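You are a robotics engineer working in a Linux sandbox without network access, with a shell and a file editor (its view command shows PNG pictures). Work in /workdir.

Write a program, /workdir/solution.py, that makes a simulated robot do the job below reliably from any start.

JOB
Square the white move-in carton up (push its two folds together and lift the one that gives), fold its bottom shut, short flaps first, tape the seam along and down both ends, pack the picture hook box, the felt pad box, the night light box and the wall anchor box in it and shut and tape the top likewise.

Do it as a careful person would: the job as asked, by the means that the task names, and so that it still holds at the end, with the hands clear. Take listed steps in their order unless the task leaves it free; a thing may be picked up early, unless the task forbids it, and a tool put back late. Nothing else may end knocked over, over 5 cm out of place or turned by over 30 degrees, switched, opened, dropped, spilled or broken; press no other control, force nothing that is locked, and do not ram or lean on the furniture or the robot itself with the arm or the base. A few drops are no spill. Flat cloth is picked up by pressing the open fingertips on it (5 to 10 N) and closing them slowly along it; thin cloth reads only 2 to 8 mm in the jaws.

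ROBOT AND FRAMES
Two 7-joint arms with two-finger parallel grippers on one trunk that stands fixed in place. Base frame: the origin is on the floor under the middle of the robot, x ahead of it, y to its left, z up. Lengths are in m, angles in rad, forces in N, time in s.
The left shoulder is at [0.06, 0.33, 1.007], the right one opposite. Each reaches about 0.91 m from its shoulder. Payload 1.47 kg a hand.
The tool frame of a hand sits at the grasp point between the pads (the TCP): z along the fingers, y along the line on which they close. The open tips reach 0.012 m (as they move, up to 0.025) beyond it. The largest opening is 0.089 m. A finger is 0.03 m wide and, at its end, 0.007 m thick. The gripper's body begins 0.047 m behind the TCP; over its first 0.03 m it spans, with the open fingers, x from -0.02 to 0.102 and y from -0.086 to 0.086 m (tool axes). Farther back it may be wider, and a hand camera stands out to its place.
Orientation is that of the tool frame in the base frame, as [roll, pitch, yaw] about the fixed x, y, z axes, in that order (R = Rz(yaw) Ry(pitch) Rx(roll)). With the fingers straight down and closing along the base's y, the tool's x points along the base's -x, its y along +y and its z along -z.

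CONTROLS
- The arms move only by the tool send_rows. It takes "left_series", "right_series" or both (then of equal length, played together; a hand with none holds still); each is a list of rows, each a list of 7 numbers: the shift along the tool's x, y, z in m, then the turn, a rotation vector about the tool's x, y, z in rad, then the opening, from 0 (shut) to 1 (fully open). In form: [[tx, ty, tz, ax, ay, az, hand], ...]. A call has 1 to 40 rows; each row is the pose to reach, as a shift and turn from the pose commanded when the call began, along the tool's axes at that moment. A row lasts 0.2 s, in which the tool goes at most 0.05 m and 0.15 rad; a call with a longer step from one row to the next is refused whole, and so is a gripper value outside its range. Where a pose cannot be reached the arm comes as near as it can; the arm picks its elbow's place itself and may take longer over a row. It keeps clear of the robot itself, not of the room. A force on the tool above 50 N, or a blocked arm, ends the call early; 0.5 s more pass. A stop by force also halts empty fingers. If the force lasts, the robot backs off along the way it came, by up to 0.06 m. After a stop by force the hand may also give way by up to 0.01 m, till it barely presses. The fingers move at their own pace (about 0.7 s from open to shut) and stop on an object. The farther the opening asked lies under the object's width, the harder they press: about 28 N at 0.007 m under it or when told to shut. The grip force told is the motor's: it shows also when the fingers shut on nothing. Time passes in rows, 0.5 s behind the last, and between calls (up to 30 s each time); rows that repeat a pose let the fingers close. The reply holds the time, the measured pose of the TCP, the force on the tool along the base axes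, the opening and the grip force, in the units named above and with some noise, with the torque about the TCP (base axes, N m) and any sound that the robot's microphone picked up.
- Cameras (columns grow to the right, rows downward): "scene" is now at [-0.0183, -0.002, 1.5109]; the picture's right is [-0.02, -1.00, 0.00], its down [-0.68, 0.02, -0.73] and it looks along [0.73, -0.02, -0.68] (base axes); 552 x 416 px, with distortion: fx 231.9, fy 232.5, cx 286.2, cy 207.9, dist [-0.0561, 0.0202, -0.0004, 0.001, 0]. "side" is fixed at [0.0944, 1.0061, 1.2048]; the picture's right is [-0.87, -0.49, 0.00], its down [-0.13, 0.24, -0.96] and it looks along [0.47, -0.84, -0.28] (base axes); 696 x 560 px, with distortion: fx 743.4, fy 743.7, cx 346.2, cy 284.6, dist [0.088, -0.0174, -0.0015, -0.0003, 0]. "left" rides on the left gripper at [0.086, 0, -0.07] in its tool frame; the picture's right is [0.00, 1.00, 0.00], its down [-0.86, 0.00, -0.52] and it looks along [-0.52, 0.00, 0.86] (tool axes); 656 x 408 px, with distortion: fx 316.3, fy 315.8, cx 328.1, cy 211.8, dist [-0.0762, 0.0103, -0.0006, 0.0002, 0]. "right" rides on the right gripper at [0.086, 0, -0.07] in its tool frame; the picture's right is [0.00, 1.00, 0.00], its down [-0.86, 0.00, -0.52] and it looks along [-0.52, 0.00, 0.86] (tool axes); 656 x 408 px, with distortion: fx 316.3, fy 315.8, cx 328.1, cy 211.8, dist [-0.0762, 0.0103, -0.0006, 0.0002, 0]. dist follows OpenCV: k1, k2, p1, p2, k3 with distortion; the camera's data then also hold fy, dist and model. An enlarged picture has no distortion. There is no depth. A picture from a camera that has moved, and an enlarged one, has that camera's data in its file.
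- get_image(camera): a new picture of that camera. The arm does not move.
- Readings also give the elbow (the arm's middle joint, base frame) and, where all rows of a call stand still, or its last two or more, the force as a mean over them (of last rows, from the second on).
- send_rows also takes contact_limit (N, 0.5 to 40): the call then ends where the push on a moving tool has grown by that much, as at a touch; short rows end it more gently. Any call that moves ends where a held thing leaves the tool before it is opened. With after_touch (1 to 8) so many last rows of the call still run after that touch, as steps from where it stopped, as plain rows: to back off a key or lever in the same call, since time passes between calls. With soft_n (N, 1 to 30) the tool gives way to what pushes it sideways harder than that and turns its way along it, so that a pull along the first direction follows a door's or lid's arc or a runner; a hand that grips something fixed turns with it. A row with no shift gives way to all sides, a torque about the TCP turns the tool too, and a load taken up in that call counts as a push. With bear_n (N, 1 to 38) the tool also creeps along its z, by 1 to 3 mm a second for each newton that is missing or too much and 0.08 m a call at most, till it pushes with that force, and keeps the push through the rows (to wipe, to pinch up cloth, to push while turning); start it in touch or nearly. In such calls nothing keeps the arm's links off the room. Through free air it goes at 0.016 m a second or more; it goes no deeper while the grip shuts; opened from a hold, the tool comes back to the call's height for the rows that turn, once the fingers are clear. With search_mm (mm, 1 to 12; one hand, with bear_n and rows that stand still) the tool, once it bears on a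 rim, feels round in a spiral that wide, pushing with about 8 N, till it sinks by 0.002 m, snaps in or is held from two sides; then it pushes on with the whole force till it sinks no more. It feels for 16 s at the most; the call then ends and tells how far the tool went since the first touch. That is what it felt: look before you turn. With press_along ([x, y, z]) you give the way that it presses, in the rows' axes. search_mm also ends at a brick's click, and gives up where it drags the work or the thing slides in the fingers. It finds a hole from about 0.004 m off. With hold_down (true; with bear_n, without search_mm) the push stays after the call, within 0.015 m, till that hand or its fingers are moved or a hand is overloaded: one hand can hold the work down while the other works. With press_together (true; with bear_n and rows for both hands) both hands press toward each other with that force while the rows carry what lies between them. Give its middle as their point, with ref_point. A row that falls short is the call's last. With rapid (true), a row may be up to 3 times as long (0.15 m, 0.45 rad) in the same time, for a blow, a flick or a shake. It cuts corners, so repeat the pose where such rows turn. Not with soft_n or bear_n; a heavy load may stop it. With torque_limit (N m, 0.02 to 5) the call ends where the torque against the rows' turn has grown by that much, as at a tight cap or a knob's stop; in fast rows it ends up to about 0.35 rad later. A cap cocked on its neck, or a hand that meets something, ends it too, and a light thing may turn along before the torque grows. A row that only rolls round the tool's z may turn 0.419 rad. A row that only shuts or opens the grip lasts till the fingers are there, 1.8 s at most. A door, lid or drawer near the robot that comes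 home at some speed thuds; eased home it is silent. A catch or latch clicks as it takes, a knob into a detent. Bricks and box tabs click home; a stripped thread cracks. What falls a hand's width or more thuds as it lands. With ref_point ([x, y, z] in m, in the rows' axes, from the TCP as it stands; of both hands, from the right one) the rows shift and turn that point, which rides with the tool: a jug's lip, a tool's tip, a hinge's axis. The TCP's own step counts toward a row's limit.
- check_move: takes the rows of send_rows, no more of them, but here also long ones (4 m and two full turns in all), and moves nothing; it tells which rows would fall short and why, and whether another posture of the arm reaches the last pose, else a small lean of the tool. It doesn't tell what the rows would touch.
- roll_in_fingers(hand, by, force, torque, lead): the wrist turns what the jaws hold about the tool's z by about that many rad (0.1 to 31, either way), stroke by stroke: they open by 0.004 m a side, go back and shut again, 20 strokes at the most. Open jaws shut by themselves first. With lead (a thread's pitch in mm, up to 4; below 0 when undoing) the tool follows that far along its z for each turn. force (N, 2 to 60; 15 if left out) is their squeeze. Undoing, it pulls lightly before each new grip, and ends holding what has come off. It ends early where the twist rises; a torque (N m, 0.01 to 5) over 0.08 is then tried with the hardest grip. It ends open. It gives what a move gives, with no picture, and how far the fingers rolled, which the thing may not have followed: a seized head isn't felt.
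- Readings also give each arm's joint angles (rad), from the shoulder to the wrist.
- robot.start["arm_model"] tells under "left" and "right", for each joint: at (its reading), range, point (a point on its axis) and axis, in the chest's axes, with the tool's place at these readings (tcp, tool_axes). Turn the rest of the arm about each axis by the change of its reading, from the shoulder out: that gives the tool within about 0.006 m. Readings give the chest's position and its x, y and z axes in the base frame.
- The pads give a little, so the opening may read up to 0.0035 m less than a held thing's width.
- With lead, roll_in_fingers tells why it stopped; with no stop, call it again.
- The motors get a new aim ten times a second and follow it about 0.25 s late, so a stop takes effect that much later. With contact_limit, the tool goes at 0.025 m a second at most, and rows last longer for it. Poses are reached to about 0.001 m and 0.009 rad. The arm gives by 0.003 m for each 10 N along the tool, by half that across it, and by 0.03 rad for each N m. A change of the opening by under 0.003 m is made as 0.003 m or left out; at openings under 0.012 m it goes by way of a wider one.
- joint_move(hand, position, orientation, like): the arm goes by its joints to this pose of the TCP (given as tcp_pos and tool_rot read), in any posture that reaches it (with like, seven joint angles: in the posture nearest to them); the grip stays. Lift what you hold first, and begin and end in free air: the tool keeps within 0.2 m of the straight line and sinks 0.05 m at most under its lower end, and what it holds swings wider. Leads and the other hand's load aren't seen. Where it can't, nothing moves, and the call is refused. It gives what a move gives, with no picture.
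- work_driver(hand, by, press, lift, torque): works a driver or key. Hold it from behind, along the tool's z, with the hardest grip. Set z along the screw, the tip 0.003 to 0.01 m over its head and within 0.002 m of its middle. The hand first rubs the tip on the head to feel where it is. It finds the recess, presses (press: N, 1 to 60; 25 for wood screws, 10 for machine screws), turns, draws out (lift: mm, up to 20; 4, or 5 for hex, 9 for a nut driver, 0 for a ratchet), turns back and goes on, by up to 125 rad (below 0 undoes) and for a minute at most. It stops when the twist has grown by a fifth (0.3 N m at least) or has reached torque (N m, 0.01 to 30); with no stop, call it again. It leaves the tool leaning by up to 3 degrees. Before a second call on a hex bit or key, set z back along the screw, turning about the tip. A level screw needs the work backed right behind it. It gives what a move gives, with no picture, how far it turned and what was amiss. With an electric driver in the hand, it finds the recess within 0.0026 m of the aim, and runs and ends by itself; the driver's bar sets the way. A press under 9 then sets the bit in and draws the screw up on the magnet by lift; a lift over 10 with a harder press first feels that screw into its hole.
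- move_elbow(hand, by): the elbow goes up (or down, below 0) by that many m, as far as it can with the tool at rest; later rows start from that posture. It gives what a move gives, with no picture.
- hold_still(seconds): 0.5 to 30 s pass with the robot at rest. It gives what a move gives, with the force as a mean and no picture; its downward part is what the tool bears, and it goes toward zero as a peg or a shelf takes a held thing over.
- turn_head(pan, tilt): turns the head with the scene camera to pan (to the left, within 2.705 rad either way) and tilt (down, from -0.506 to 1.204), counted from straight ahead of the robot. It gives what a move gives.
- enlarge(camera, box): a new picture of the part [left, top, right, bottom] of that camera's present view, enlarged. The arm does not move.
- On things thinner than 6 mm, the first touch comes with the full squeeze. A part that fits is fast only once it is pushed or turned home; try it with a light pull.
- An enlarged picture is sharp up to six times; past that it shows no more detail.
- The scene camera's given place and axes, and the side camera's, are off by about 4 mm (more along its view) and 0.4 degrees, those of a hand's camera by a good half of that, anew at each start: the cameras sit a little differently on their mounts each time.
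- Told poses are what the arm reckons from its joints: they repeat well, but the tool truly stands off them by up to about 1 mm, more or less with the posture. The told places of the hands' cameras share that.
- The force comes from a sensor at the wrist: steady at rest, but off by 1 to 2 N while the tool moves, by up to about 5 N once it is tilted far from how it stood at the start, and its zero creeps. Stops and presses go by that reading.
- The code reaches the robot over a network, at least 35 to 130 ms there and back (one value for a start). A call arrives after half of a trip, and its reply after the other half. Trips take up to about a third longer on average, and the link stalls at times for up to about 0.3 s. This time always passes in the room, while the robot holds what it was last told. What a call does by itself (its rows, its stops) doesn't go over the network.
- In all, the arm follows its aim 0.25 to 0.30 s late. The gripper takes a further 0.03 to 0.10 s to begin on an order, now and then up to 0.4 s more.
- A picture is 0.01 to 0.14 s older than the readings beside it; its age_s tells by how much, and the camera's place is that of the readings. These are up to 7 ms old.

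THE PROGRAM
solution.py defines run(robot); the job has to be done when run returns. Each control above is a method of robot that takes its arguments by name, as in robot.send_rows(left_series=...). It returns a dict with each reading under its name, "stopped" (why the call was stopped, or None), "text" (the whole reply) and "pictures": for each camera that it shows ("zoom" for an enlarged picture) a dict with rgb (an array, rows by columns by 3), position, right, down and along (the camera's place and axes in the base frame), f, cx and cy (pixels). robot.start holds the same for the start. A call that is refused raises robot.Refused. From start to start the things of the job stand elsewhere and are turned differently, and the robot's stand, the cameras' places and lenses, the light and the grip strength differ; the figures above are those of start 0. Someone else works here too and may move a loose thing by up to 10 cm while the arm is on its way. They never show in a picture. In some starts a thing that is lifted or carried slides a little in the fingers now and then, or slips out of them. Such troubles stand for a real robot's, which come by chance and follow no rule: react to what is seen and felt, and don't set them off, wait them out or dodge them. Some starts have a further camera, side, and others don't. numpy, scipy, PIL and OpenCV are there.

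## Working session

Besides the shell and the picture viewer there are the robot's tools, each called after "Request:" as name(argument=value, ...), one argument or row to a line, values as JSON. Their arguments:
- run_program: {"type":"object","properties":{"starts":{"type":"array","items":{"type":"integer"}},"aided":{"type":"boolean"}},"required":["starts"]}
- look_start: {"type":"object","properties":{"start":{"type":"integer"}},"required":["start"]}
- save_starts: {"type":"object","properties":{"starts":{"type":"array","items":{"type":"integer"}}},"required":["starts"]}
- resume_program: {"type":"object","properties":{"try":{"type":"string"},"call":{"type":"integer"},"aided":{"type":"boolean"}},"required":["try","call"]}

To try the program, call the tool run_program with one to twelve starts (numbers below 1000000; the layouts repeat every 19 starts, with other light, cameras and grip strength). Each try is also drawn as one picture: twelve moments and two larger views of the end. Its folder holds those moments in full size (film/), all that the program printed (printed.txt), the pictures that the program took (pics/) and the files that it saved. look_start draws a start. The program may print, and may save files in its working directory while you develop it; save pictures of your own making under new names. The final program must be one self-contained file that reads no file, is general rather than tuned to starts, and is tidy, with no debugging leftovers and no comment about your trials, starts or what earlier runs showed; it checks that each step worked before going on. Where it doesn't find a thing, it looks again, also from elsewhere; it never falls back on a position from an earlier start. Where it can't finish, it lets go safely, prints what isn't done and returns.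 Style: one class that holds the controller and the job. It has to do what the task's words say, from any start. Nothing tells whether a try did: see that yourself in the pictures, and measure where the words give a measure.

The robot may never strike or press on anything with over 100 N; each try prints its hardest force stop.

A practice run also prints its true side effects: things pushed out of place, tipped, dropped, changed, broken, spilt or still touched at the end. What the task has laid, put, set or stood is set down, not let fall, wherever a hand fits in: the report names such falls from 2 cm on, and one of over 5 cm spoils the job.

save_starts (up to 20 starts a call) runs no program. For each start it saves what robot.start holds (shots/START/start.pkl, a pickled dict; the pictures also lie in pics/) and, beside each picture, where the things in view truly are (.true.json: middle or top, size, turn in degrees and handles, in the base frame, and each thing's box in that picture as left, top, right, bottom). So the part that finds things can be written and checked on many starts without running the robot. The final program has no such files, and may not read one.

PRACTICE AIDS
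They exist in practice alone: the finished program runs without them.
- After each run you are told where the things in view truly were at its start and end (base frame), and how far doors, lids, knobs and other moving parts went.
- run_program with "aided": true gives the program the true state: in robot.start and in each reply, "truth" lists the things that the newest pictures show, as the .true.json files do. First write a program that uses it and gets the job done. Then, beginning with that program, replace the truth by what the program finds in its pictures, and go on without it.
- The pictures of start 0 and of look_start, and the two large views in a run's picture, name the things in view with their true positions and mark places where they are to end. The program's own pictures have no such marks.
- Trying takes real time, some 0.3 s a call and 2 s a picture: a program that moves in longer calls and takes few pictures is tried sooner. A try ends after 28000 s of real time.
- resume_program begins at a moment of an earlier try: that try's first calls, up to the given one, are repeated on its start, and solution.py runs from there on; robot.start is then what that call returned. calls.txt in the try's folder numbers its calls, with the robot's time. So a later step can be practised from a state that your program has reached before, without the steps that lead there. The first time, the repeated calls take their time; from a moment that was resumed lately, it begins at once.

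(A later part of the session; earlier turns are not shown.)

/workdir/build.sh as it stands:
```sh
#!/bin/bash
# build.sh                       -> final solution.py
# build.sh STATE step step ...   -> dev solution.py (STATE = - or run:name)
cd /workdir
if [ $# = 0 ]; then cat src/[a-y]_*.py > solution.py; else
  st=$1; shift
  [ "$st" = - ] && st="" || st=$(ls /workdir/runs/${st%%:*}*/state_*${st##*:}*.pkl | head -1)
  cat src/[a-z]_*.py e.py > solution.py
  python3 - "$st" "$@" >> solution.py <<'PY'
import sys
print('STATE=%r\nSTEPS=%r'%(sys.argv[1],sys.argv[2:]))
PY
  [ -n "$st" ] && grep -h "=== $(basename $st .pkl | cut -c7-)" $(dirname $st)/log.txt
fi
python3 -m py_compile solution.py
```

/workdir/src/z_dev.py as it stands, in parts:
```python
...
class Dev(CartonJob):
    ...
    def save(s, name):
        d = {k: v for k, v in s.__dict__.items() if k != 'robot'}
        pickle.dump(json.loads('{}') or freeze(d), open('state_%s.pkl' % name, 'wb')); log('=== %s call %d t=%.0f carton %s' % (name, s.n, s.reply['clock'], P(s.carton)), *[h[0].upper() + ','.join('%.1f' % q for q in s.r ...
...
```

```bash
cd /workdir; sed -n 1,360p src/d_job.py
```

```text
    # Squaring the carton up

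    def survey(self):
        self.park(*HANDS, height=1.0)
        self.call("turn_head", pan=-0.12, tilt=0.87)
        self.look_around()
        self.carton = self.calibrate(self.find_flat())
        self.gun = self.find_gun()
        self.gun_hold = upright_hold(self.gun)
        self.map_table(self.carton)

    def calibrate(self, flat):
        """Correct the scene camera by the hand camera's nearer view of the flat carton."""
        for _ in range(3):
            self.travel({"right": Pose(point(flat, z=0.98) - 0.05 * AHEAD, leaning(-AHEAD, 20, AHEAD), OPEN)}, 1.0)
            near, seen = fit_edges(self.picture("get_image", camera="right"), FLAT_EDGES, flat, 0.035, 4)
            self.park("right", height=1.0)
            before, flat = flat, self.fit_flat(flat)
            if seen > 0.6 and apart(flat, before) < 0.004:
                self.correct_sight(point(flat, z=FLAT_TOP), point(near, z=FLAT_TOP))
                return near
        raise Trouble("the cameras do not agree on the flat carton")

    def hover(self, stances, height, find):
        """Look at the carton, bring the hands to their stances over it and see that it is still there."""
        before, loaded = None, {hand: self.aim[hand] for hand in HANDS if self.held[hand]}
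        for _ in range(4):
            self.park(*(hand for hand in HANDS if hand not in loaded), height=height)
            place = find()
            self.travel(stances(place), height)
            if self.stays_put() or (before and apart(before, place) < 0.004):
                return place
            before = place
            if loaded:
                self.travel(loaded, height)
        raise Trouble("the carton does not stay in its place")

    @staticmethod
    def squaring_hands(flat):
        """The hand that stops the one fold and the hand that lifts the other."""
        return HANDS if sin(flat.yaw) < 0 else HANDS[::-1]

    @staticmethod
    def stopping(flat, angle, squeeze):
        """Shut fingers against the fold that stays down; they lean away as the wall comes up."""
        way = heading(flat.yaw)
        lean, rise = np.interp(angle, [45, 75, 100], [15, 42, 50]), np.interp(angle, [45, 80, 100], [0, 0.032, 0.045])
        edge = point(flat, -FLAT[0] / 2, z=TABLE + CARD + rise) - 0.02 * crosswise(flat)
        edge += way * (squeeze + rise * math.tan(math.radians(90 - max(angle, 45))))
        return tips_at(edge - 0.007 * (way * cos(lean) + UP * sin(lean)), leaning(-way, lean, crosswise(flat)))

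    @staticmethod
    def lifting(flat, angle, squeeze):
        """Open fingers astride the fold that gives, on its arc."""
        way, gap, lean = heading(flat.yaw), 0.05, 20
        fold = point(flat, (LENGTH - WIDTH) / 2 + WIDTH * cos(angle), z=TABLE + CARD + WIDTH * sin(angle))
        drop = np.interp(angle, [25, 70, 85, 100], [-0.0008, 0.0135, 0.0135, 0.017])
        slope = min(sin(lean) / cos(lean), cos(angle) / sin(angle))
        edge = fold - 0.02 * crosswise(flat) - UP * drop + way * (CARD * sin(angle) - max(drop, 0.0) * slope)
        edge -= squeeze * (way * cos(min(angle, 45)) + UP * sin(min(angle, 45)) * (angle > 10))
        return tips_at(edge - (way * cos(lean) - UP * sin(lean)) * gap / 2, leaning(way, lean, crosswise(flat)), gap)

    @staticmethod
    def dragging(flat, height):
        return tips_at(point(flat, z=FLAT_TOP + height), leaning(-crosswise(flat), 8, crosswise(flat)), OPEN)

    def flat_spot(self, flat):
        """Where the flat carton leaves room for a hand at each fold."""
        stop, lifter = self.squaring_hands(flat)
        body = patch(-FLAT[0] / 2, FLAT[0] / 2, -FLAT[1] / 2, FLAT[1] / 2)
        near = 0.02 * np.sign(sin(flat.yaw))
        zones = np.vstack([body, patch(-FLAT[0] / 2 - 0.04, -FLAT[0] / 2, -FLAT[1] / 2, FLAT[1] / 2),
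                           patch(FLAT[0] / 2, FLAT[0] / 2 + 0.065, near - 0.02, near + 0.02)])

        def poses(place):
            return [(stop, self.stopping(place, 2, -0.015)), (lifter, self.lifting(place, 2, -0.015)),
                    (lifter, self.lifting(place, 110, 0.0)), (lifter, self.lifting(place, 133, 0.0)),
                    *self.clamp(self.lying(place), LENGTH, TABLE + 0.1, 60 if stop == "left" else -30).items()]

        foot = patch(-FLAT[0] / 2 - 0.02, 0.1, -0.05, 0.05)
        return self.best_spot(flat, [flat.yaw], zones, foot, poses, body)

    def make_room(self):
        """Press on the flat carton and slide it clear of its neighbours."""
        for _ in range(5):
            spot = self.flat_spot(self.carton)
            if apart(self.carton, spot) < 0.012:
                return
            self.travel({"right": self.dragging(self.carton, 0.1)}, 0.95)
            flat = self.fit_flat(self.carton)
            if apart(flat, self.carton) < 0.02:
                self.go("right", self.dragging(flat, 0.015))
                self.tare("right")
                if not self.touch("right", -0.03 * UP):
                    raise Trouble("the flat carton is not under the hand")
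                self.hold_down("right", 7.0, give=0.0004)
                self.nudge("right", point(spot) - point(flat))
                self.nudge("right", 0.02 * UP)
                flat = flat._replace(x=spot.x, y=spot.y)
            self.park("right", height=0.95)
            self.carton = self.fit_flat(flat)
        raise Trouble("the flat carton does not slide clear")

    def square_up(self):
        """Square the carton, and again from where it has sunk to if it does not stay up."""
        for _ in range(4):
            angle = self.find_tube()
            if angle > 70:
                self.bottom_near = self.squaring_hands(self.carton)[0] == "left"
                return
            if angle == 2:
                self.carton = self.fit_flat(self.carton)
                self.make_room()
            self.lift_fold(self.carton, angle)
        raise Trouble("the carton does not stay square")

    def lift_fold(self, flat, start):
        """Push the folds together, lift the one that gives and bend the creases past square."""
        stop, lifter = self.squaring_hands(flat)
        way = heading(flat.yaw)
        stances = {stop: self.stopping(flat, 2, -0.014), lifter: self.lifting(flat, 2, -0.014)}
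        self.travel({hand: shifted(pose, 0.17 * UP) for hand, pose in stances.items()}, 0.96)
        if start == 2 and apart(self.fit_flat(flat), flat) > 0.008:
            raise Trouble("the flat carton has been moved")
        self.move({hand: [shifted(pose, 0.008 * UP)] for hand, pose in stances.items()})
        self.tare(*HANDS)
        errors = {}
        for hand, pose in stances.items():
            self.touch(hand, -0.022 * UP)
            error = self.pose(hand).at[2] - touching(TABLE * UP, UP, pose.axes, pose.gap).at[2]
            errors[hand] = UP * error * (abs(error) < 0.003)
            self.nudge(hand, 0.003 * UP)

        def play(steps, speed):
            """Steps are the lifter's angle, the stop's angle and the squeeze; returns the push on the fold."""
            self.move({stop: [shifted(self.stopping(flat, at, squeeze), errors[stop]) for _, at, squeeze in steps],
                       lifter: [shifted(self.lifting(flat, at, squeeze), errors[lifter]) for at, _, squeeze in steps]}, speed)
            return -self.force(lifter) @ way

        angle = max(start, 30)
        play([(start, start, squeeze) for squeeze in (-0.014, 0.0, 0.007)], SLOW)
        push = play([(at, at, 0.007) for at in np.linspace(start, angle, 15)], EASY)
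        while start == 2:       # It rises as one plate, under a growing push, until its creases give.
            angle += 5
            before, push = push, play([(angle, min(angle, 45), 0.007)], EASY)
            if push < before + 0.8:
                break
            if push > 32 or angle > 55:
                play([(at, min(at, 45), 0.007) for at in np.linspace(angle, 2, 15)] + [(2, 2, -0.014)], EASY)
                raise Trouble("the fold does not give")
        play([(at, at, np.interp(at, [angle, angle + 15], [0.007, 0.0])) for at in np.linspace(angle, 103, 18)], EASY)
        self.move({stop: [within_reach(stop, shifted(self.aim[stop], (UP - way) * 0.04 * step)) for step in range(1, 7)],
                   lifter: [self.lifting(flat, at, 0.0) for at in (106, 111, 118, 125, 131, 135)]}, EASY)
        self.wait(12)
        self.go(lifter, *(self.lifting(flat, at, 0.0) for at in range(128, 95, -8)),
                shifted(self.lifting(flat, 88, -0.01), 0.04 * UP), speed=EASY)
        self.nudge(lifter, 0.06 * UP + 0.12 * way, FAST)

    # Turning it over

    @staticmethod
    def lying(flat, angle=90):
        """The middle of the squared carton, with its yaw from left to right."""
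        return Place(*point(flat, (cos(angle) - 1) * WIDTH / 2)[:2], wrap(flat.yaw + 90, 180) - 90)

    @staticmethod
    def clamp(place, span, z, pitch, squeeze=0.0):
        """The hands on two opposite walls: the left is a pivot, the right's two fingers do the turning."""
        way = heading(place.yaw)
        wrist = UP * cos(pitch) - heading(place.yaw + 90) * sin(pitch)
        pivot, turner = leaning(-way, 28, -way), frame(-way * sin(26) - wrist * cos(26), way)
        middle, half = point(place, z=z), (span + 2 * CARD) / 2 - squeeze
        return {"left": tips_at(middle - way * half + 0.012 * pivot[:, 0], pivot),
                "right": tips_at(middle + way * half + 0.012 * turner[:, 0], turner, 0.06)}

    def roll(self, find, end, span, heights, pitches):
        """Clamp the carton between the hands, lift it, give it a quarter turn and set it down."""
        def play(steps, speed):
            poses = [self.clamp(place, span, z, pitch, squeeze) for place, z, pitch, squeeze in steps]
            self.move({hand: [pose[hand] for pose in poses] for hand in HANDS}, speed)

        def clamped():
            return min(abs(self.force(hand) @ heading(start.yaw)) for hand in HANDS) > 4.0

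        (low, high, rest), (first, last) = heights, pitches
        start = self.hover(lambda place: self.clamp(place, span, low + 0.17, np.clip(first, 0, 45), -0.035), low + 0.19, find)
        self.move({hand: [within_reach(hand, pose)] for hand, pose in self.clamp(start, span, low + 0.1, first, -0.03).items()})
        play([(start, low, first, -0.025)], FAST)
        self.tare(*HANDS)
        play([(start, low, first, 0.008)], 0.006)
        if not clamped():
            raise Trouble("the carton is not between the hands")
        play([(start, high, first, 0.008)] + [(between(start, end, share), high, first + (last - first) * share, 0.008)
                                              for share in np.linspace(0, 1, 10)[1:]], 0.02)
        if not clamped():
            raise Trouble("the carton has left the hands")
        play([(end, rest + 0.01, last, 0.008)], EASY)
        play([(end, rest, last, 0.008), (end, rest, last, -0.004), (end, rest, last, -0.025)], SLOW)
        above = self.clamp(end, span, rest + 0.17, np.clip(last, 0, 45), -0.04)
        self.move({hand: [shifted(self.aim[hand], 0.03 * UP), within_reach(hand, above[hand])] for hand in HANDS})

    def work_spot(self, middle):
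        """Where both hands can shut and tape the carton whose walls have their middle at this height."""
        def poses(place):
            top = middle + HEIGHT / 2
            needed = [("left", self.holding_strip(place, top)), ("left", self.holding_seam(place, top)),
                      ("left", self.folding_long("left", place, middle, 85)),
                      ("right", self.taping(place, 0.15, top + 0.03, 0)), ("right", self.taping(place, -0.135, top, NEAR_LEAN)),
                      *self.clamp(place._replace(yaw=place.yaw - 90), WIDTH, middle, -30).items()]
            if middle == UPRIGHT:
                return needed + [("left", self.packing(place, box, height)) for box in BOXES[:2] for height in (0.0, 0.17)]
            return needed + [("left", self.beside_long("left", place, middle)),
                             *((hand, self.folding_short(hand, place, middle, angle)) for hand in HANDS for angle in (0, 110))]

        foot = patch(-LENGTH / 2, LENGTH / 2, -WIDTH / 2, WIDTH / 2)
        hands = (patch(-0.08, 0.08, 0.0, WIDTH / 2 + 0.055) if middle == UPRIGHT
                 else patch(-0.03, 0.03, -WIDTH / 2 - 0.055, WIDTH / 2 + 0.055))
        zones = np.vstack([foot, hands, patch(0.0, LENGTH / 2 + 0.09, -0.03, 0.03)])
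        return self.best_spot(Place(0.58, -0.16, -14), range(-22, 3, 4), zones, foot * 0.85, poses)

    @staticmethod
    def pinching(hand, place, middle, depth, gap, angle=0.0):
        """A hand astride the rim of the long flap on its side, which is bent outward by this angle."""
        way, outward = heading(place.yaw), heading(place.yaw + 90) * SIDES[hand]
        flap, skew = UP * cos(angle) + outward * sin(angle), 0.45 if hand == "left" else 0.0
        hinge = point(place, z=middle + HEIGHT / 2) + outward * WIDTH / 2
        return tips_at(hinge + flap * (FLAP - depth), frame(way * skew - flap, way), gap)

    def stand_up(self):
        """Roll the squared carton onto its top flaps."""
        def find():
            angle = self.find_tube()
            return self.lying(self.carton, angle)

        def poses(place):
            return [*self.clamp(place, LENGTH, ON_FLAPS + 0.035, 30 - first).items(),
                    ("right", self.pinching("right", place, ON_FLAPS, 0.0, 0.0))]

        spot, first = self.work_spot(ON_FLAPS), 60 if self.bottom_near else -30
        zones = np.array([heading(angle) * 0.135 for angle in range(0, 360, 15)])
        foot = patch(-LENGTH / 2, LENGTH / 2, -WIDTH / 2, WIDTH / 2)
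        end = self.best_spot(spot._replace(yaw=-80), range(-100, -69, 5), zones, foot, poses)
        self.roll(find, end, LENGTH, (TABLE + (WIDTH + CARD) / 2, 0.902, ON_FLAPS), (first, 30 - first))
        self.carton = end

    def swing_round(self):
        """Take the carton by a flap and slide it round until its seam points at the robot."""
        def pinching(place, depth, gap):
            return self.pinching("right", place, ON_FLAPS, depth, gap)

        spot = self.work_spot(ON_FLAPS)
        for _ in range(3):
            start = self.hover(lambda place: {"right": pinching(place, -0.03, 0.04)}, 1.05, self.find_open_tube)
            self.go("right", pinching(start, -0.02, 0.04), pinching(start, 0.025, 0.04), speed=EASY)
            if self.grip("right", 0.0) > 0.002:
                self.go("right", *(pinching(between(start, spot, share), 0.025, 0.0)
                                   for share in np.linspace(0, 1, 9)[1:]), speed=0.008, turn=0.05)
                self.carton = spot
            self.grip("right", 0.03)
            self.nudge("right", 0.06 * UP)
            self.park("right")
            self.find_open_tube()
            if apart(self.carton, spot) < 0.02 and abs(self.carton.yaw - spot.yaw) < 5:
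                return
        raise Trouble("the carton does not slide round")

    def turn_upright(self):
        """Two quarter turns, by way of standing on an end."""
        def find():
            self.find_shape({self.middle: standing(ON_FLAPS, SHUT) if self.middle == ON_FLAPS else ENDWISE})
            return self.carton._replace(yaw=self.carton.yaw - 90)

        spot = self.work_spot(UPRIGHT)
        for low, high, rest in ((ON_FLAPS, 0.92, ON_END), (ON_END, 0.878, UPRIGHT)):
            if self.middle == low:
                self.roll(find, spot._replace(yaw=spot.yaw - 90), WIDTH, (low, high, rest), (60, -30))
                self.middle, self.carton = rest, spot

    # Folding the flaps

    @staticmethod
    def on_flap(hinge, outward, angle, radius, off, axes, side=1):
        """Shut fingers on the outer face (side -1: the inner) of a flap that is folded in by this angle."""
        normal = (outward * cos(angle) + UP * sin(angle)) * side
        return touching(hinge + radius * (UP * cos(angle) - outward * sin(angle)) + normal * (CARD / 2 + off),
                        normal, axes)

    def folding_short(self, hand, place, middle, angle, radius=0.05, off=0.0):
        """The right hand takes the far short flap, the left hand the near one."""
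        sign, leans = (1, [-0.25, 0.03, 0.03]) if hand == "right" else (-1, [0.35, 0.35, 0.1])
        lean = np.interp(angle, [20, 80, 150], leans)
        outward = heading(place.yaw) * sign
        axes = frame(-UP - outward * lean + heading(place.yaw + 90) * sign * 0.13, outward)
        hinge = point(place, sign * LENGTH / 2, 0.0, middle + SHORT_HINGE)
        return self.on_flap(hinge, outward, angle, radius, off, axes)

    def folding_long(self, hand, place, middle, angle, radius=0.05, off=0.0, along=0.0):
        sign, back = (1, 0.45) if hand == "left" else (-1, 0.0)
        outward = heading(place.yaw + 90) * sign
        hinge = point(place, along, sign * WIDTH / 2, middle + HEIGHT / 2)
        lean = np.clip(12 - angle, 26.5, 45)
        axes = frame(-UP * cos(lean) - outward * sin(lean) + 0.9 * back * heading(place.yaw), outward)
        return self.on_flap(hinge, outward, angle, radius, off, axes)

    def beside_long(self, hand, place, middle, height=0.0):
        """A hand outside the long flap on its side, however far that is spread."""
        step = (0, 0.03, 0.075) if middle == ON_FLAPS else (SPREAD[hand], 0.1 if hand == "right" else 0.07, 0.01)
        return shifted(self.folding_long(hand, place, middle, *step), height * UP)

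    @staticmethod
    def holding_short(place, along, z, gap=OPEN):
        """The right hand with its fingertips in line with the seam, out of the left long flap's way."""
        outward = heading(place.yaw - 90)
        return touching(point(place, along, -0.038, z), UP, leaning(outward, 12, outward), gap)

    @staticmethod
    def holding_seam(place, z):
        """Open jaws with a fingertip on each long flap, near the end where the tape comes last."""
        way = heading(place.yaw)
        return touching(point(place, -0.05, 0.0, z), UP, leaning(-way, 28, way), 0.06)

    @staticmethod
    def holding_strip(place, z):
        """Shut fingers on the left long flap, out of the gun's way."""
        return touching(point(place, -0.02, 0.058, z), UP, leaning(heading(place.yaw + 90), 35, heading(place.yaw)))

    def fold_short_flaps(self):
        """Bend the bottom's short flaps in turn; the idle hand keeps the carton from sliding."""
        def poses(hand, *steps):
            return [self.folding_short(hand, self.carton, ON_FLAPS, *step) for step in steps]

        self.hover(lambda place: {hand: self.folding_short(hand, place, ON_FLAPS, 0, 0.11, 0.014) for hand in HANDS},
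                   ON_FLAPS + 0.18, lambda: self.find_carton(ON_FLAPS, ALL_UP, LONG_UP, shears=(-8, -4, 0, 4, 8)))
        for hand, idle in (HANDS[::-1], HANDS):
            self.move({hand: poses(hand, (0, 0.055, 0.014)), idle: poses(idle, (0, -0.008, 0.014))}, 0.02)
            self.tare(hand)
            self.move({hand: poses(hand, (0, 0.055)), idle: poses(idle, (0, -0.008))}, SLOW)
            self.go(hand, *poses(hand, *((angle, 0.052) for angle in np.linspace(10, 110, 11))), speed=0.008)
            self.dwell(hand, 6)
            self.go(hand, *poses(hand, *((angle,) for angle in np.linspace(110, 45, 5)), (25, 0.06, 0.01)), speed=EASY)
            self.move({hand: poses(hand, (0, 0.055, 0.014)), idle: poses(idle, (0, -0.008, 0.014))}, 0.02)
        self.move({hand: [within_reach(hand, poses(hand, (0, 0.11, 0.014))[0])] for hand in HANDS})

    def dwell(self, hand, seconds):
        """Hold a flap bent until its crease has set."""
        self.wait(seconds)
        if np.linalg.norm(self.force(hand)) < 1.0:
            raise Trouble("a flap has slipped from under the finger")

    def crease_short_flaps(self):
        """Press both short flaps so far into the empty carton that they spring back no higher than its rim."""
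        def play(steps, speed):
            self.move({hand: [self.folding_short(hand, self.carton, ON_FLAPS, *step) for step in steps]
                       for hand in HANDS}, speed)

        self.hover(lambda place: {hand: self.folding_short(hand, place, ON_FLAPS, 0, 0.11, 0.014) for hand in HANDS},
                   ON_FLAPS + 0.16, lambda: self.find_carton(ON_FLAPS, LONG_UP))
        play([(20, 0.1), (50, 0.052)], 0.02)
        play([(angle, 0.052) for angle in np.linspace(60, 156, 10)], 0.008)
```

```bash
cd /workdir; sed -n 360,720p src/d_job.py
```

```text
        play([(angle, 0.052) for angle in np.linspace(60, 156, 10)], 0.008)
        self.wait(10)
        play([(angle,) for angle in np.linspace(156, 70, 6)] + [(20, 0.1)], EASY)

    def pin_short_flaps(self):
        """Fold the top's near flap, then the far one with jaws so wide that they end up holding both down."""
        def near(place, angle, radius=0.046, off=0.0):
            outward = -heading(place.yaw)
            hinge = point(place, -LENGTH / 2, 0.028, UPRIGHT + SHORT_HINGE)
            return self.on_flap(hinge, outward, angle, radius, off, leaning(outward, np.interp(angle, [0, 65], [18, 38]), outward))

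        def far(angle, radius=0.064, off=0.0):
            off += CARD / 2
            return self.holding_short(place, (LENGTH - OPEN) / 2 - radius * sin(angle) + off * cos(angle),
                                      UPRIGHT + SHORT_HINGE + radius * cos(angle) + off * sin(angle))

        stack = FLOOR + BOXES[0].height + BOXES[2].height
        place = self.hover(lambda place: {"left": shifted(near(place, 0, 0.11, 0.03), 0.06 * heading(place.yaw + 90)),
                                          "right": self.holding_short(place, 0.05, UPRIGHT + 0.17, 0.0)},
                           UPRIGHT + 0.2, lambda: self.find_carton(UPRIGHT, SHORT_UP, (None, 55, None, 0), (None, 55, None, 55)))
        self.tare(*HANDS)
        if self.flaps[1] == 0:
            self.go("right", self.holding_short(place, 0.05, stack + 0.015, 0.0), speed=0.025)
            self.go("right", self.holding_short(place, 0.05, stack + 0.002, 0.0), speed=SLOW)
            self.hold_down("right", 10.0, 0.0004)
        self.go("left", near(place, 0, 0.055, 0.02), speed=0.02)
        self.go("left", *(near(place, angle) for angle in range(0, 101, 10)), speed=0.008)
        self.press("left", -UP, 11.0, 0.018)
        self.go("right", self.holding_short(place, 0.05, UPRIGHT + 0.15, 0.0), far(0, 0.1, 0.014), speed=0.03)
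        self.grip("right", OPEN)
        self.go("right", far(0, 0.064, 0.014), speed=EASY)
        self.go("right", *(far(angle) for angle in range(0, 97, 8)), speed=0.008)
        self.hold_down("right", 13.0, 0.0006, 0.035)
        self.go("left", near(place, 70, 0.046, 0.02), near(place, 0, 0.11, 0.03), speed=0.02)
        self.travel({"left": shifted(self.beside_long("left", place, UPRIGHT, 0.11), 0.1 * heading(place.yaw + 150))}, 1.0)
        self.go("left", self.beside_long("left", place, UPRIGHT, 0.08))

    def fold_long_flap(self, hand, along):
        def poses(*angles):
            return [self.folding_long(hand, self.carton, self.middle, angle, np.interp(angle, [0, 45], [0.062, 0.048]), 0.0, along)
                    for angle in angles]

        self.go(hand, self.beside_long(hand, self.carton, self.middle))
        self.tare(hand)
        self.go(hand, *poses(*range(SPREAD[hand], 0, 10) if self.middle == UPRIGHT else (), 0), speed=EASY)
        for angles in ((10, 20), (30, 40), (55, 70, 85, 95)):
            self.go(hand, *poses(*angles), speed=0.008)
            if np.linalg.norm(self.force(hand)) > 22:
                raise Trouble("a long flap catches on the short ones")

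    def fold_long_flaps(self):
        """Fold the long flaps over the short ones and end with the left hand on both."""
        middle, top = self.middle, self.middle + HEIGHT / 2 + CARD / 2
        if middle == UPRIGHT and not self.top_folded:
            self.pin_short_flaps()
        else:
            self.hover(lambda place: {hand: self.beside_long(hand, place, middle, 0.11) for hand in HANDS}, middle + 0.18,
                       lambda: self.find_carton(middle, LONG_UP, AJAR, SHUT))
        place = self.carton
        if middle == ON_FLAPS:
            self.go("right", self.folding_long("right", place, middle, 0, -0.008, 0.03))
            self.go("right", self.folding_long("right", place, middle, 0, -0.008), speed=0.008)
        self.fold_long_flap("left", 0.0)
        self.hold_down("left", 18.0)
        if middle == UPRIGHT:
            self.top_folded = True
            self.nudge("right", 0.1 * UP, 0.02)
            self.go("right", self.beside_long("right", place, middle, 0.12))
        self.fold_long_flap("right", 0.05)
        self.go("left", self.folding_long("left", place, middle, 50, 0.06, 0.04), speed=EASY)
        self.travel({"left": self.holding_seam(place, top + 0.075)}, top + 0.1)
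        self.tare("left")
        self.go("left", self.holding_seam(place, top + 0.003), speed=0.008)
        self.hold_down("left", 12.0)
        self.go("right", self.folding_long("right", place, middle, 60, 0.05, 0.05, 0.05), self.beside_long("right", place, middle, 0.13))
        self.hold_down("left", 16.0)

    # Packing

    def spread_long_flaps(self):
        """Bend the long flaps outward so that a hand fits in; each holds the carton down for the other."""
        def pinch(depth, gap, angle=0.0):
            return self.pinching("left", self.carton, UPRIGHT, depth, gap, angle)

        def push(angle, radius=0.052, off=0.0):
            outward = heading(self.carton.yaw - 90)
            hinge = point(self.carton, 0.0, -WIDTH / 2, UPRIGHT + HEIGHT / 2)
            return self.on_flap(hinge, outward, -angle, radius, off, leaning(outward, 5 + angle / 8, outward), side=-1)

        self.hover(lambda place: {"left": within_reach("left", pinch(-0.03, 0.04)),
                                  "right": shifted(push(0, 0.12), heading(place.yaw - 90) * 0.1)},
                   0.98, lambda: self.find_carton(UPRIGHT, ALL_UP, SHORT_UP))
        self.go("left", pinch(-0.02, 0.04), pinch(0.035, 0.04), speed=EASY)
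        if self.grip("left", 0.0) < 0.002:
            raise Trouble("the left long flap is not in the jaws")
        self.go("right", push(0, 0.11, 0.012), push(0, 0.055, 0.012), speed=0.02)
        self.tare("right")
        self.go("right", *(push(angle) for angle in np.linspace(0, 112, 13)), speed=0.008)
        self.go("left", *(pinch(0.035, 0.0, angle) for angle in range(10, 61, 10)), speed=EASY, turn=0.07)
        self.dwell("right", 5)
        self.go("left", *(pinch(0.035, 0.0, angle) for angle in (45, 30, 18)), speed=EASY, turn=0.07)
        self.go("right", *(push(angle) for angle in range(100, 39, -15)), push(30, 0.06, 0.01), push(20, 0.11), speed=EASY)
        self.grip("left", 0.03)
        self.go("left", pinch(-0.03, 0.03, 18), speed=0.02)
        self.park(*HANDS, height=0.98)

    @staticmethod
    def box_hold(box, turn=0, pitch=BOX_PITCH):
        """The hand on a box, seen from the middle of its underside; turned by 90, it takes the ends."""
        span = box.length if turn % 180 else box.width
        return touching(UP * max(0.003, box.height - 0.026), UP, leaning(-heading(turn), pitch, heading(turn)), span)

    def packing(self, place, box, height, lean=None):
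        """The left hand with a box so high above its place in the carton, as it rests on its near edge."""
        index = BOXES.index(box)
        along, least = STACKS[index % 2]
        lean = max(least, lean or 0)
        axes = frame(UP * cos(lean) - heading(place.yaw) * sin(lean), heading(place.yaw - 90))
        edge = point(place, along, -0.02, FLOOR + sum(under.height for under in BOXES[index % 2:index:2]) + height)
        return joined(Pose(edge + axes[:, 1] * box.width / 2, axes), self.box_hold(box))._replace(gap=None)

    def choose_hold(self, box, place):
        """The hand, turn and pitch to take a box with: those for packing if there is reach and room."""
        def spare(choice):
            pose = joined(lying_pose(place, BOARD), self.box_hold(box, *choice[1:]))
            return min(spare_reach(choice[0], pose), spare_room(self.carton, pose))

        for hands, turns, pitch in ((["left"], (0, 180), BOX_PITCH), (HANDS, (0, 180), 35),
                                    (HANDS, (0, 90, 180, 270), 35), (HANDS, (0, 90, 180, 270), 50)):
            best = max(((hand, turn, pitch) for hand in hands for turn in turns), key=spare)
            if spare(best) > 0.008:
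                return best
        raise Trouble(f"the {box.name} lies out of reach")

    def take_box(self, box):
        """Find a box, look again from above, grip it and lift it; returns the hand and its hold."""
        for _ in range(4):
            guess = place = self.find_box(box)
            hand, turn, pitch = self.choose_hold(box, place)
            hold = self.box_hold(box, turn, pitch)
            wide = hold._replace(gap=min(OPEN, hold.gap + 0.024))

            def above(height):
                pose = joined(lying_pose(place, BOARD), wide)
                return within_reach(hand, shifted(pose, height * unit(UP - pose.axes[:, 2])))

            self.travel({hand: above(0.12)}, 0.98)
            place, seen = self.fit_box(self.picture("get_image", camera=hand), box, guess, 0.018)
            if seen > 0.75:
                self.go(hand, above(0.04))
                self.tare(hand)
                if not self.touch(hand, above(0.0).at - self.aim[hand].at, 4.0):
                    if abs(self.grip(hand, hold.gap - 0.005) - hold.gap) < 0.004:
                        self.held[hand] = box
                        self.correct_sight(point(guess, z=BOARD + box.height), point(place, z=BOARD + box.height))
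                        self.go(hand, *(above(height)._replace(gap=None) for height in (0.04, 0.12)), speed=0.02)
                        return hand, turn, pitch
                self.grip(hand, wide.gap)
                self.go(hand, above(0.12))
            self.park(hand, height=0.98)
        raise Trouble(f"the {box.name} is not to be had")

    def set_down(self, hand, pose):
        """Lower the box that a hand holds until it rests, at about this pose, and open the jaws a little."""
        self.tare(hand)
        blocked = self.send(self.rows({hand: [shifted(pose, 0.012 * UP)]}, 0.005, 0.05), contact_limit=5.0)
        if blocked or not self.touch(hand, -0.035 * UP):
            raise Trouble(f"the {self.held[hand].name} does not come to rest where it should")
        self.held[hand] = None
        self.grip(hand, min(OPEN, self.pose(hand).gap + 0.0095))

    def put_aside(self, hand):
        """Put the box that a hand holds on a free spot from where the left hand can pack it."""
        def poses(place):
            return [(hand, joined(lying_pose(place, TABLE), self.box_grip)),
                    ("left", joined(lying_pose(place, TABLE), self.box_hold(self.held[hand])))]

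        zones = patch(-0.07, 0.07, -0.07, 0.07)
        spot = self.best_spot(Place(0.55, 0.15, -20), range(-80, 41, 20), zones, zones, poses)
        goal = poses(spot)[0][1]._replace(gap=None)
        self.travel({hand: shifted(goal, 0.06 * UP)}, 0.98)
        self.set_down(hand, goal)
        self.nudge(hand, 0.08 * UP)
        self.park(hand, height=0.98)

    def pack(self, box):
        for _ in range(3):
            self.find_carton(UPRIGHT, SHORT_UP)
            self.map_table()
            hand, turn, pitch = self.take_box(box)
            self.box_grip = self.box_hold(box, turn, pitch)
            if pitch == BOX_PITCH:
                break
            self.put_aside(hand)
        else:
            raise Trouble(f"the {box.name} stays out of reach")
        self.go("left", within_reach("left", shifted(self.aim["left"], (0.99 - self.aim["left"].at[2]) * UP)))
        place = self.hover(lambda place: {"left": self.packing(place, box, 0.2, 15)}, 0.99,
                           lambda: self.find_carton(UPRIGHT, SHORT_UP))
        self.go("left", self.packing(place, box, 0.175, 12))
        self.set_down("left", self.packing(place, box, 0.0))
        self.nudge("left", 0.04 * UP)
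        self.go("left", self.packing(place, box, 0.2, 15), speed=0.025)
        picture = self.picture("get_image", camera="left")
        self.park("left", height=0.99)
        if not self.lies_inside(picture, box):
            raise Trouble(f"the {box.name} does not lie in the carton")

    def lies_inside(self, picture, box):
        """Whether a picture from above shows the colour of this box within the carton's walls."""
        inside = lattice(np.arange(-0.1, 0.1, 0.003), np.arange(-0.065, 0.065, 0.003), FLOOR + 0.05)
        shown = colours(sample(picture["rgb"], project(picture, placed(self.carton, inside))))[box.label]
        self.note('inside', box.name, shown.sum() * 0.003 ** 2 / (box.length * box.width))
        return shown.sum() * 0.003 ** 2 > 0.15 * box.length * box.width

    # Taping

    def gripping_gun(self, gun, height, gap, tilt=0.0):
        turn = Rotation.from_euler("x", tilt, degrees=True).as_matrix()
        tilted = Pose(GUN_RIM - turn @ GUN_RIM + height * UP, turn)
        return joined(joined(lying_pose(gun), tilted), self.gun_hold)._replace(gap=gap)

    def taping(self, place, along, z, lean):
        """The hand that has the gun's roller here, with the handle leaning toward the near end."""
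        axes = frame(heading(place.yaw - 90), heading(place.yaw) * sin(lean) - UP * cos(lean))
        return joined(Pose(point(place, along, 0.0, z) - axes @ ROLLER, axes), self.gun_hold)

    def take_gun(self):
        for _ in range(3):
            above = joined(lying_pose(self.gun, 0.13), on_gun(20))._replace(gap=0.06)
            self.travel({"right": above}, 1.03)
            gun, seen = fit_edges(self.picture("get_image", camera="right"), GUN_EDGES, self.gun, 0.02, 6)
            if seen > 0.5:
                self.gun_hold = self.first_hold = upright_hold(gun)
                self.go("right", self.gripping_gun(gun, 0.035, 0.06))
                self.tare("right")
                if not self.touch("right", -0.035 * UP, 4.0) and abs(self.grip("right", 0.0) - 0.023) < 0.005:
                    if not self.gun_home:
                        self.correct_sight(point(self.gun, z=ROLL_TOP), point(gun, z=ROLL_TOP))
                    self.gun, self.gun_home, self.first_slip = gun, self.gun_home or gun, self.find_slip()
                    self.held["right"] = GUN
                    return
                self.grip("right", 0.06)
                self.go("right", within_reach("right", above))
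            self.park("right")
            self.gun = self.find_gun()
        raise Trouble("the tape gun is not to be had")

    def gun_way(self, place):
        """From lying at a place to hanging by the carton. Lifted level, the gun would sag in the jaws."""
        nearer = Place(min(place.x, 0.67), max(place.y, -0.55), -35.0)
        poses = [self.gripping_gun(between(place, nearer, share), height, 0.0, tilt) for share, height, tilt in (
            (0.0, 0.0, 0), (0.1, 0.001, 0), (0.7, 0.001, 0), (0.8, 0.001, 15), (0.9, 0.001, 30), (1.0, 0.001, 45), (1.0, 0.1, 65))]
        return poses + [self.taping(self.carton._replace(x=nearer.x - 0.09, y=nearer.y + 0.08), 0.0, self.middle + 0.11, 0)]

    def put_gun_back(self):
        *low, raised, hanging = self.gun_way(self.gun_home)
        self.go("right", hanging, raised, shifted(low[-1], 0.02 * UP), speed=0.03, turn=0.09)
        self.held["right"] = None
        self.go("right", *low[::-1], speed=EASY, turn=0.07)
        self.grip("right", 0.06)
        self.go("right", within_reach("right", shifted(self.aim["right"], 0.12 * UP)))
        self.gun = self.gun_home

    def lay_tape(self):
        """Roll the tape up the far wall, along the seam and down the near wall, and cut it.

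        Returns the stretches on which no tape was heard to unroll.
        """
        place, way, missed = self.carton, heading(self.carton.yaw), []
        top, end = self.middle + HEIGHT / 2 + CARD / 2, (LENGTH + CARD) / 2 + ROLLER_RADIUS
        foot = top - TAPE_ENDS[self.middle]

        def roll(*steps):
            self.go("right", *(self.taping(place, *step) for step in steps), speed=0.006, turn=0.05)

        def bear(direction, give):
            """Press the roller on; returns where it is aimed for that, along the seam and in height."""
            if not self.press("right", direction, 4.0, 0.035, give):
                raise Trouble("the gun's roller does not meet the carton")
            for _ in range(3):      # A push across the handle pries the jaws, so the force may level off.
                if self.force("right") @ direction < 5.5:
                    self.nudge("right", direction * 2.5 * give, SLOW)
            gun = joined(self.aim["right"], inverse(self.gun_hold))
            aimed = gun.at + gun.axes @ ROLLER
            return local(place, aimed)[0], aimed[2]

        def listen(stretch):
            if "rip" not in self.sounds:
                missed.append(stretch)
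            self.sounds = self.sounds.replace("rip", "")

        def carry(*poses):
            self.go("right", *poses, speed=0.025, turn=0.09)
            if not self.check_hold():
                raise Trouble("the tape gun has slid too far in the hand")

        carry(*self.gun_way(self.gun))
        self.hold_down("left", 16.0)
        carry(self.taping(place, end + 0.014, top + 0.04, 0))
        carry(self.taping(place, end + 0.014, foot, 0))
        roll((end + 0.01, foot, 0))
        self.tare("right")
        self.sounds = ""
        far, _ = bear(-way, 0.0012)
        roll((far, top, 0))
        listen("far wall")
        clear = top + ROLLER_RADIUS + 0.006
        roll((far + 0.004, top + 0.007, 0), (far, clear, 0), (far - 0.012, clear, 0))
        for along in (0.08, 0.03):
            _, height = bear(-UP, 0.0005)
            roll((along, height, 0))
        listen("seam")
        self.go("left", shifted(self.aim["left"], 0.03 * UP)._replace(gap=0.07), speed=EASY)
        self.go("left", self.holding_strip(place, top + 0.03))
        self.tare("left")
        self.go("left", self.holding_strip(place, top), speed=0.008)
        self.hold_down("left", 16.0)
        self.check_hold()
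        roll((0.025, height, 0), (-0.02, height, 15), (-0.075, height - 0.002, NEAR_LEAN))
        _, height = bear(-UP, 0.001)
        near = -end - 0.006
        roll((near + 0.02, height, NEAR_LEAN))
        listen("seam")
        roll((near + 0.008, top + 0.009, NEAR_LEAN), (near, top + 0.004, NEAR_LEAN), (near, top - 0.006, NEAR_LEAN))
        near, _ = bear(way, 0.0008)
        roll((near, foot, NEAR_LEAN))
        listen("near wall")
        self.sounds = ""
        for lean in (50, 46, 43, 40, 37):
            if "snap" not in self.sounds:
                roll((near, foot + 0.008, lean))
        roll((near - 0.025, foot, 50))
        if "snap" not in self.sounds:
            raise Trouble("the tape is not cut")
        self.move({"right": [self.taping(place, near - 0.025, top + 0.04, 40)],
                   "left": [within_reach("left", self.holding_strip(place, top + 0.1))]}, 0.02)
        self.park("left")
        return missed

    def check_tape(self):
        """Look whether tape lies along the whole seam and down the near wall."""
        place, top = self.find_carton(self.middle, SHUT), self.middle + HEIGHT / 2 + CARD
        spots = [point(place, along, 0.0, top) for along in np.linspace(-0.1, 0.1, 11)]
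        spots += [point(place, -LENGTH / 2 - CARD, 0.0, top - drop) for drop in (0.015, 0.025, 0.035)]
        picture = self.look_at(point(place, z=self.middle), 0.2)
        if colours(sample(picture["rgb"], project(picture, spots)))["orange"].mean() < 0.9:
            raise Trouble("the tape does not lie all along the seam")

    def seal(self):
        self.fold_long_flaps()
        self.take_gun()
        self.carton = self.glimpse(standing(self.middle, SHUT), 0.015, 5) or self.carton
        missed = self.lay_tape()
        self.put_gun_back()
        self.park("right")
        if missed:
            raise Trouble(f"no tape has come off on the {missed[0]}")
        self.check_tape()
```

```bash
cd /workdir; cat ed.py; cat a.sh l.sh; cat tabs.py; sed -i "s/d = {k: v for k, v in s.__dict__.items() if k != 'robot'}/d = {k: v for k, v in s.__dict__.items() if k != 'robot' and not callable(v)}/" src/z_dev.py; ./build.sh 072_start11:s13 'stepwise(j)' '13:!'
```

```text
import re
def sub(path, old, new, count=1):
    s=open(path).read()
    assert s.count(old)>=1, (path, old[:60])
    open(path,'w').write(s.replace(old,new,count))
def cut(path, start, end, new):
    s=open(path).read(); i=s.index(start); k=s.index(end,i+1) if end else len(s)
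    open(path,'w').write(s[:i]+new+s[k:])
A,B,C,D,E,Z=('/workdir/src/%s.py'%n for n in ('a_head','b_ctrl','c_see','d_job','e_run','z_dev'))
#!/bin/bash
# a.sh [run-number] : l.sh for every start of a run
n=${1:-$(ls /workdir/runs | sort | tail -1 | cut -c1-3)}
for d in $(ls /workdir/runs | grep "^$n" | sort -V); do d2=/workdir/runs/$d; echo "## $d"
sed -n "/${S:-.}/,\$p" $d2/log.txt | grep -E "${G:-.}" | ( [ -n "$A" ] && cat || grep -vE '^[0-9]+ ([LR][-0-9.,]+ F-?[01]\.[0-9],-?[01]\.[0-9],-?[01]\.[0-9] )*\| $' ) | sed -E 's/stopped in row ([0-9]+) \((.).* hand\): the held thing left.*measured one/LEFT-TOOL \2/' | cut -c1-${W:-230} | tail -${N:-100}; done
#!/bin/bash
# l.sh [run-number] : log of a run (N= tail lines, G= grep, A=1 all lines, S=start regex)
d=$(ls -d /workdir/runs/${1:-}* | sort | tail -1); echo $d
sed -n "/${S:-.}/,\$p" $d/log.txt | grep -E "${G:-.}" | ( [ -n "$A" ] && cat || grep -vE '^[0-9]+ ([LR][-0-9.,]+ F-?[01]\.[0-9],-?[01]\.[0-9],-?[01]\.[0-9] )*\| $' ) | sed -E 's/stopped in row ([0-9]+) \((.).* hand\): the held thing left.*measured one/LEFT-TOOL \2/' | cut -c1-${W:-230} | tail -${N:-100}
exec(open('/workdir/g.py').read())
import glob,json,re
from PIL import Image
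rows=[]
for run in sorted(glob.glob('/workdir/runs/%s*'%sys.argv[1])):
    L=open(run+'/log.txt').read(); ims=[]
    zooms=sorted(glob.glob(run+'/pics/*zoom.png')); calls=[int(l.split()[0]) for l in open(run+'/calls.txt') if 'enlarge' in l]
    for tag,mid,d in (('s07',ON_FLAPS,0),('s09',UPRIGHT,1),('end',UPRIGHT,0)):
        m=re.search(r'=== %s call (\d+) t=\d+ carton \(([^)]*)\)'%tag,L)
        if not m: ims.append(np.zeros((130,90,3),np.uint8)); continue
        k=max(i for i,c in enumerate(calls) if c<=int(m.group(1)))+d; p=json.load(open(zooms[k][:-4]+'.json')); p['rgb']=np.array(Image.open(zooms[k]).convert('RGB'))
        pl,_=G['_fit'](p,seen_edges(p,Place(*eval(m.group(2))),standing(mid,SHORT_UP if d else SHUT)),Place(*eval(m.group(2))),0.02,3)
        z,y=np.meshgrid(mid+0.065-np.arange(130)*.001,0.045-np.arange(90)*.001,indexing='ij')
        im=sample(p['rgb'],project(p,placed(pl,np.stack([z*0-LENGTH/2-CARD,y,z],-1)))); ims.append(im)
        o=colours(im)['orange'][:,35:55].mean(1)>0.5; e=np.flatnonzero(np.diff(np.r_[0,o,0]))
        print(run[-8:],tag,e-12,end=' | ')
    print(); rows.append(np.vstack(ims))
Image.fromarray(cv2.resize(np.hstack(rows),None,fx=1.6,fy=1.6)).save('/workdir/v/a.png')
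=== s13 call 350 t=761 carton (0.5080,-0.2805,-1.8) L-0.7,-0.1,-0.1,1.8,-0.0,1.4,-0.8 R-0.7,-0.1,-0.1,1.8,-0.0,1.4,-0.8
```

Request:
resume_program(
  try="072_start11",
  call=350,
  aided=true,
)

```text
start 11: the program ran to its end; ended at 906 s after 72 calls; force stops 0; side effects: mk carton back top is still touched; mk carton front top is still touched; picture: runs/074_start11/film.png
truly, at the start (base frame, m): white move-in carton middle [0.59, -0.28, 0.742], turned -90.0 degrees; picture hook box middle [0.538, 0.032, 0.766], turned -79.0 degrees; white move-in carton inside top [0.545, -0.28, 0.818], turned -90.0 degrees; felt pad box middle [0.559, -0.082, 0.763], turned -79.0 degrees; night light box middle [0.636, 0.05, 0.768], turned -79.0 degrees; wall anchor box middle [0.657, -0.064, 0.765], turned -79.0 degrees; white move-in carton front bottom flap middle [0.501, -0.28, 0.742], turned to 0.0 degrees (shut 90.0, open 0.0); white move-in carton left bottom flap middle [0.505, -0.245, 0.748], turned to 0.0 degrees (shut 90.0, open 0.0); white move-in carton back bottom flap middle [0.501, -0.43, 0.751], turned to 0.0 degrees (shut 90.0, open 0.0); white move-in carton left wall middle [0.59, -0.245, 0.748], turned to 2.0 degrees (shut 90.0, open 0.0); white move-in carton right bottom flap middle [0.505, -0.465, 0.744], turned to -0.0 degrees (shut 90.0, open 0.0); spares board middle [0.598, -0.016, 0.744], turned -79.0 degrees; white move-in carton back wall middle [0.59, -0.43, 0.751], turned to 178.0 degrees (shut 90.0, open 0.0); white move-in carton left top flap middle [0.675, -0.245, 0.748], turned to 0.0 degrees (shut 90.0, open 0.0); white move-in carton front top flap middle [0.679, -0.28, 0.742], turned to 0.0 degrees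 (shut 90.0, open 0.0); white move-in carton back top flap middle [0.679, -0.43, 0.751], turned to 0.0 degrees (shut 90.0, open 0.0)
truly, at the end (base frame, m): white move-in carton middle [0.51, -0.358, 0.792], turned 176.0 degrees; white move-in carton right top flap middle [0.438, -0.274, 0.839], turned to 89.6 degrees (shut 90.0, open 0.0); white move-in carton front top flap middle [0.513, -0.32, 0.848], turned to 83.1 degrees (shut 90.0, open 0.0); white move-in carton back top flap middle [0.511, -0.242, 0.846], turned to 86.0 degrees (shut 90.0, open 0.0); white move-in carton right wall middle [0.4, -0.273, 0.792], turned to 87.5 degrees (shut 90.0, open 0.0); white move-in carton back wall middle [0.514, -0.204, 0.792], turned to 92.5 degrees (shut 90.0, open 0.0); white move-in carton left top flap middle [0.585, -0.287, 0.839], turned to 89.5 degrees (shut 90.0, open 0.0); white move-in carton back bottom flap middle [0.511, -0.242, 0.742], turned to 90.0 degrees (shut 90.0, open 0.0); white move-in carton left wall middle [0.624, -0.288, 0.792], turned to 87.5 degrees (shut 90.0, open 0.0); red tape gun middle [0.686, -0.454, 0.769], turned 168.0 degrees; spares board middle [0.597, -0.016, 0.744], turned -79.0 degrees
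truly, parts that move: white move-in carton front bottom flap turns from 90 (shut) to 0 (open) degrees: 0 at the start, 0 to 90 on the way, 90 at the end; white move-in carton left bottom flap turns from 90 (shut) to 0 (open) degrees: 0 at the start, 0 to 89.9 on the way, 89.7 at the end; white move-in carton back bottom flap turns from 90 (shut) to 0 (open) degrees: 0 at the start, 0 to 90.2 on the way, 90 at the end; white move-in carton left wall turns from 90 (shut) to 0 (open) degrees: 2 at the start, 2 to 87.5 on the way, 87.5 at the end; white move-in carton right bottom flap turns from 90 (shut) to 0 (open) degrees: -0 at the start, -0 to 89.9 on the way, 89.7 at the end; white move-in carton back wall turns from 90 (shut) to 0 (open) degrees: 178 at the start, 92.5 to 178 on the way, 92.5 at the end; white move-in carton left top flap turns from 90 (shut) to 0 (open) degrees: 0 at the start, 0 to 104.8 on the way, 89.5 at the end; white move-in carton front top flap turns from 90 (shut) to 0 (open) degrees: 0 at the start, -64.7 to 90.3 on the way, 83.1 at the end
```

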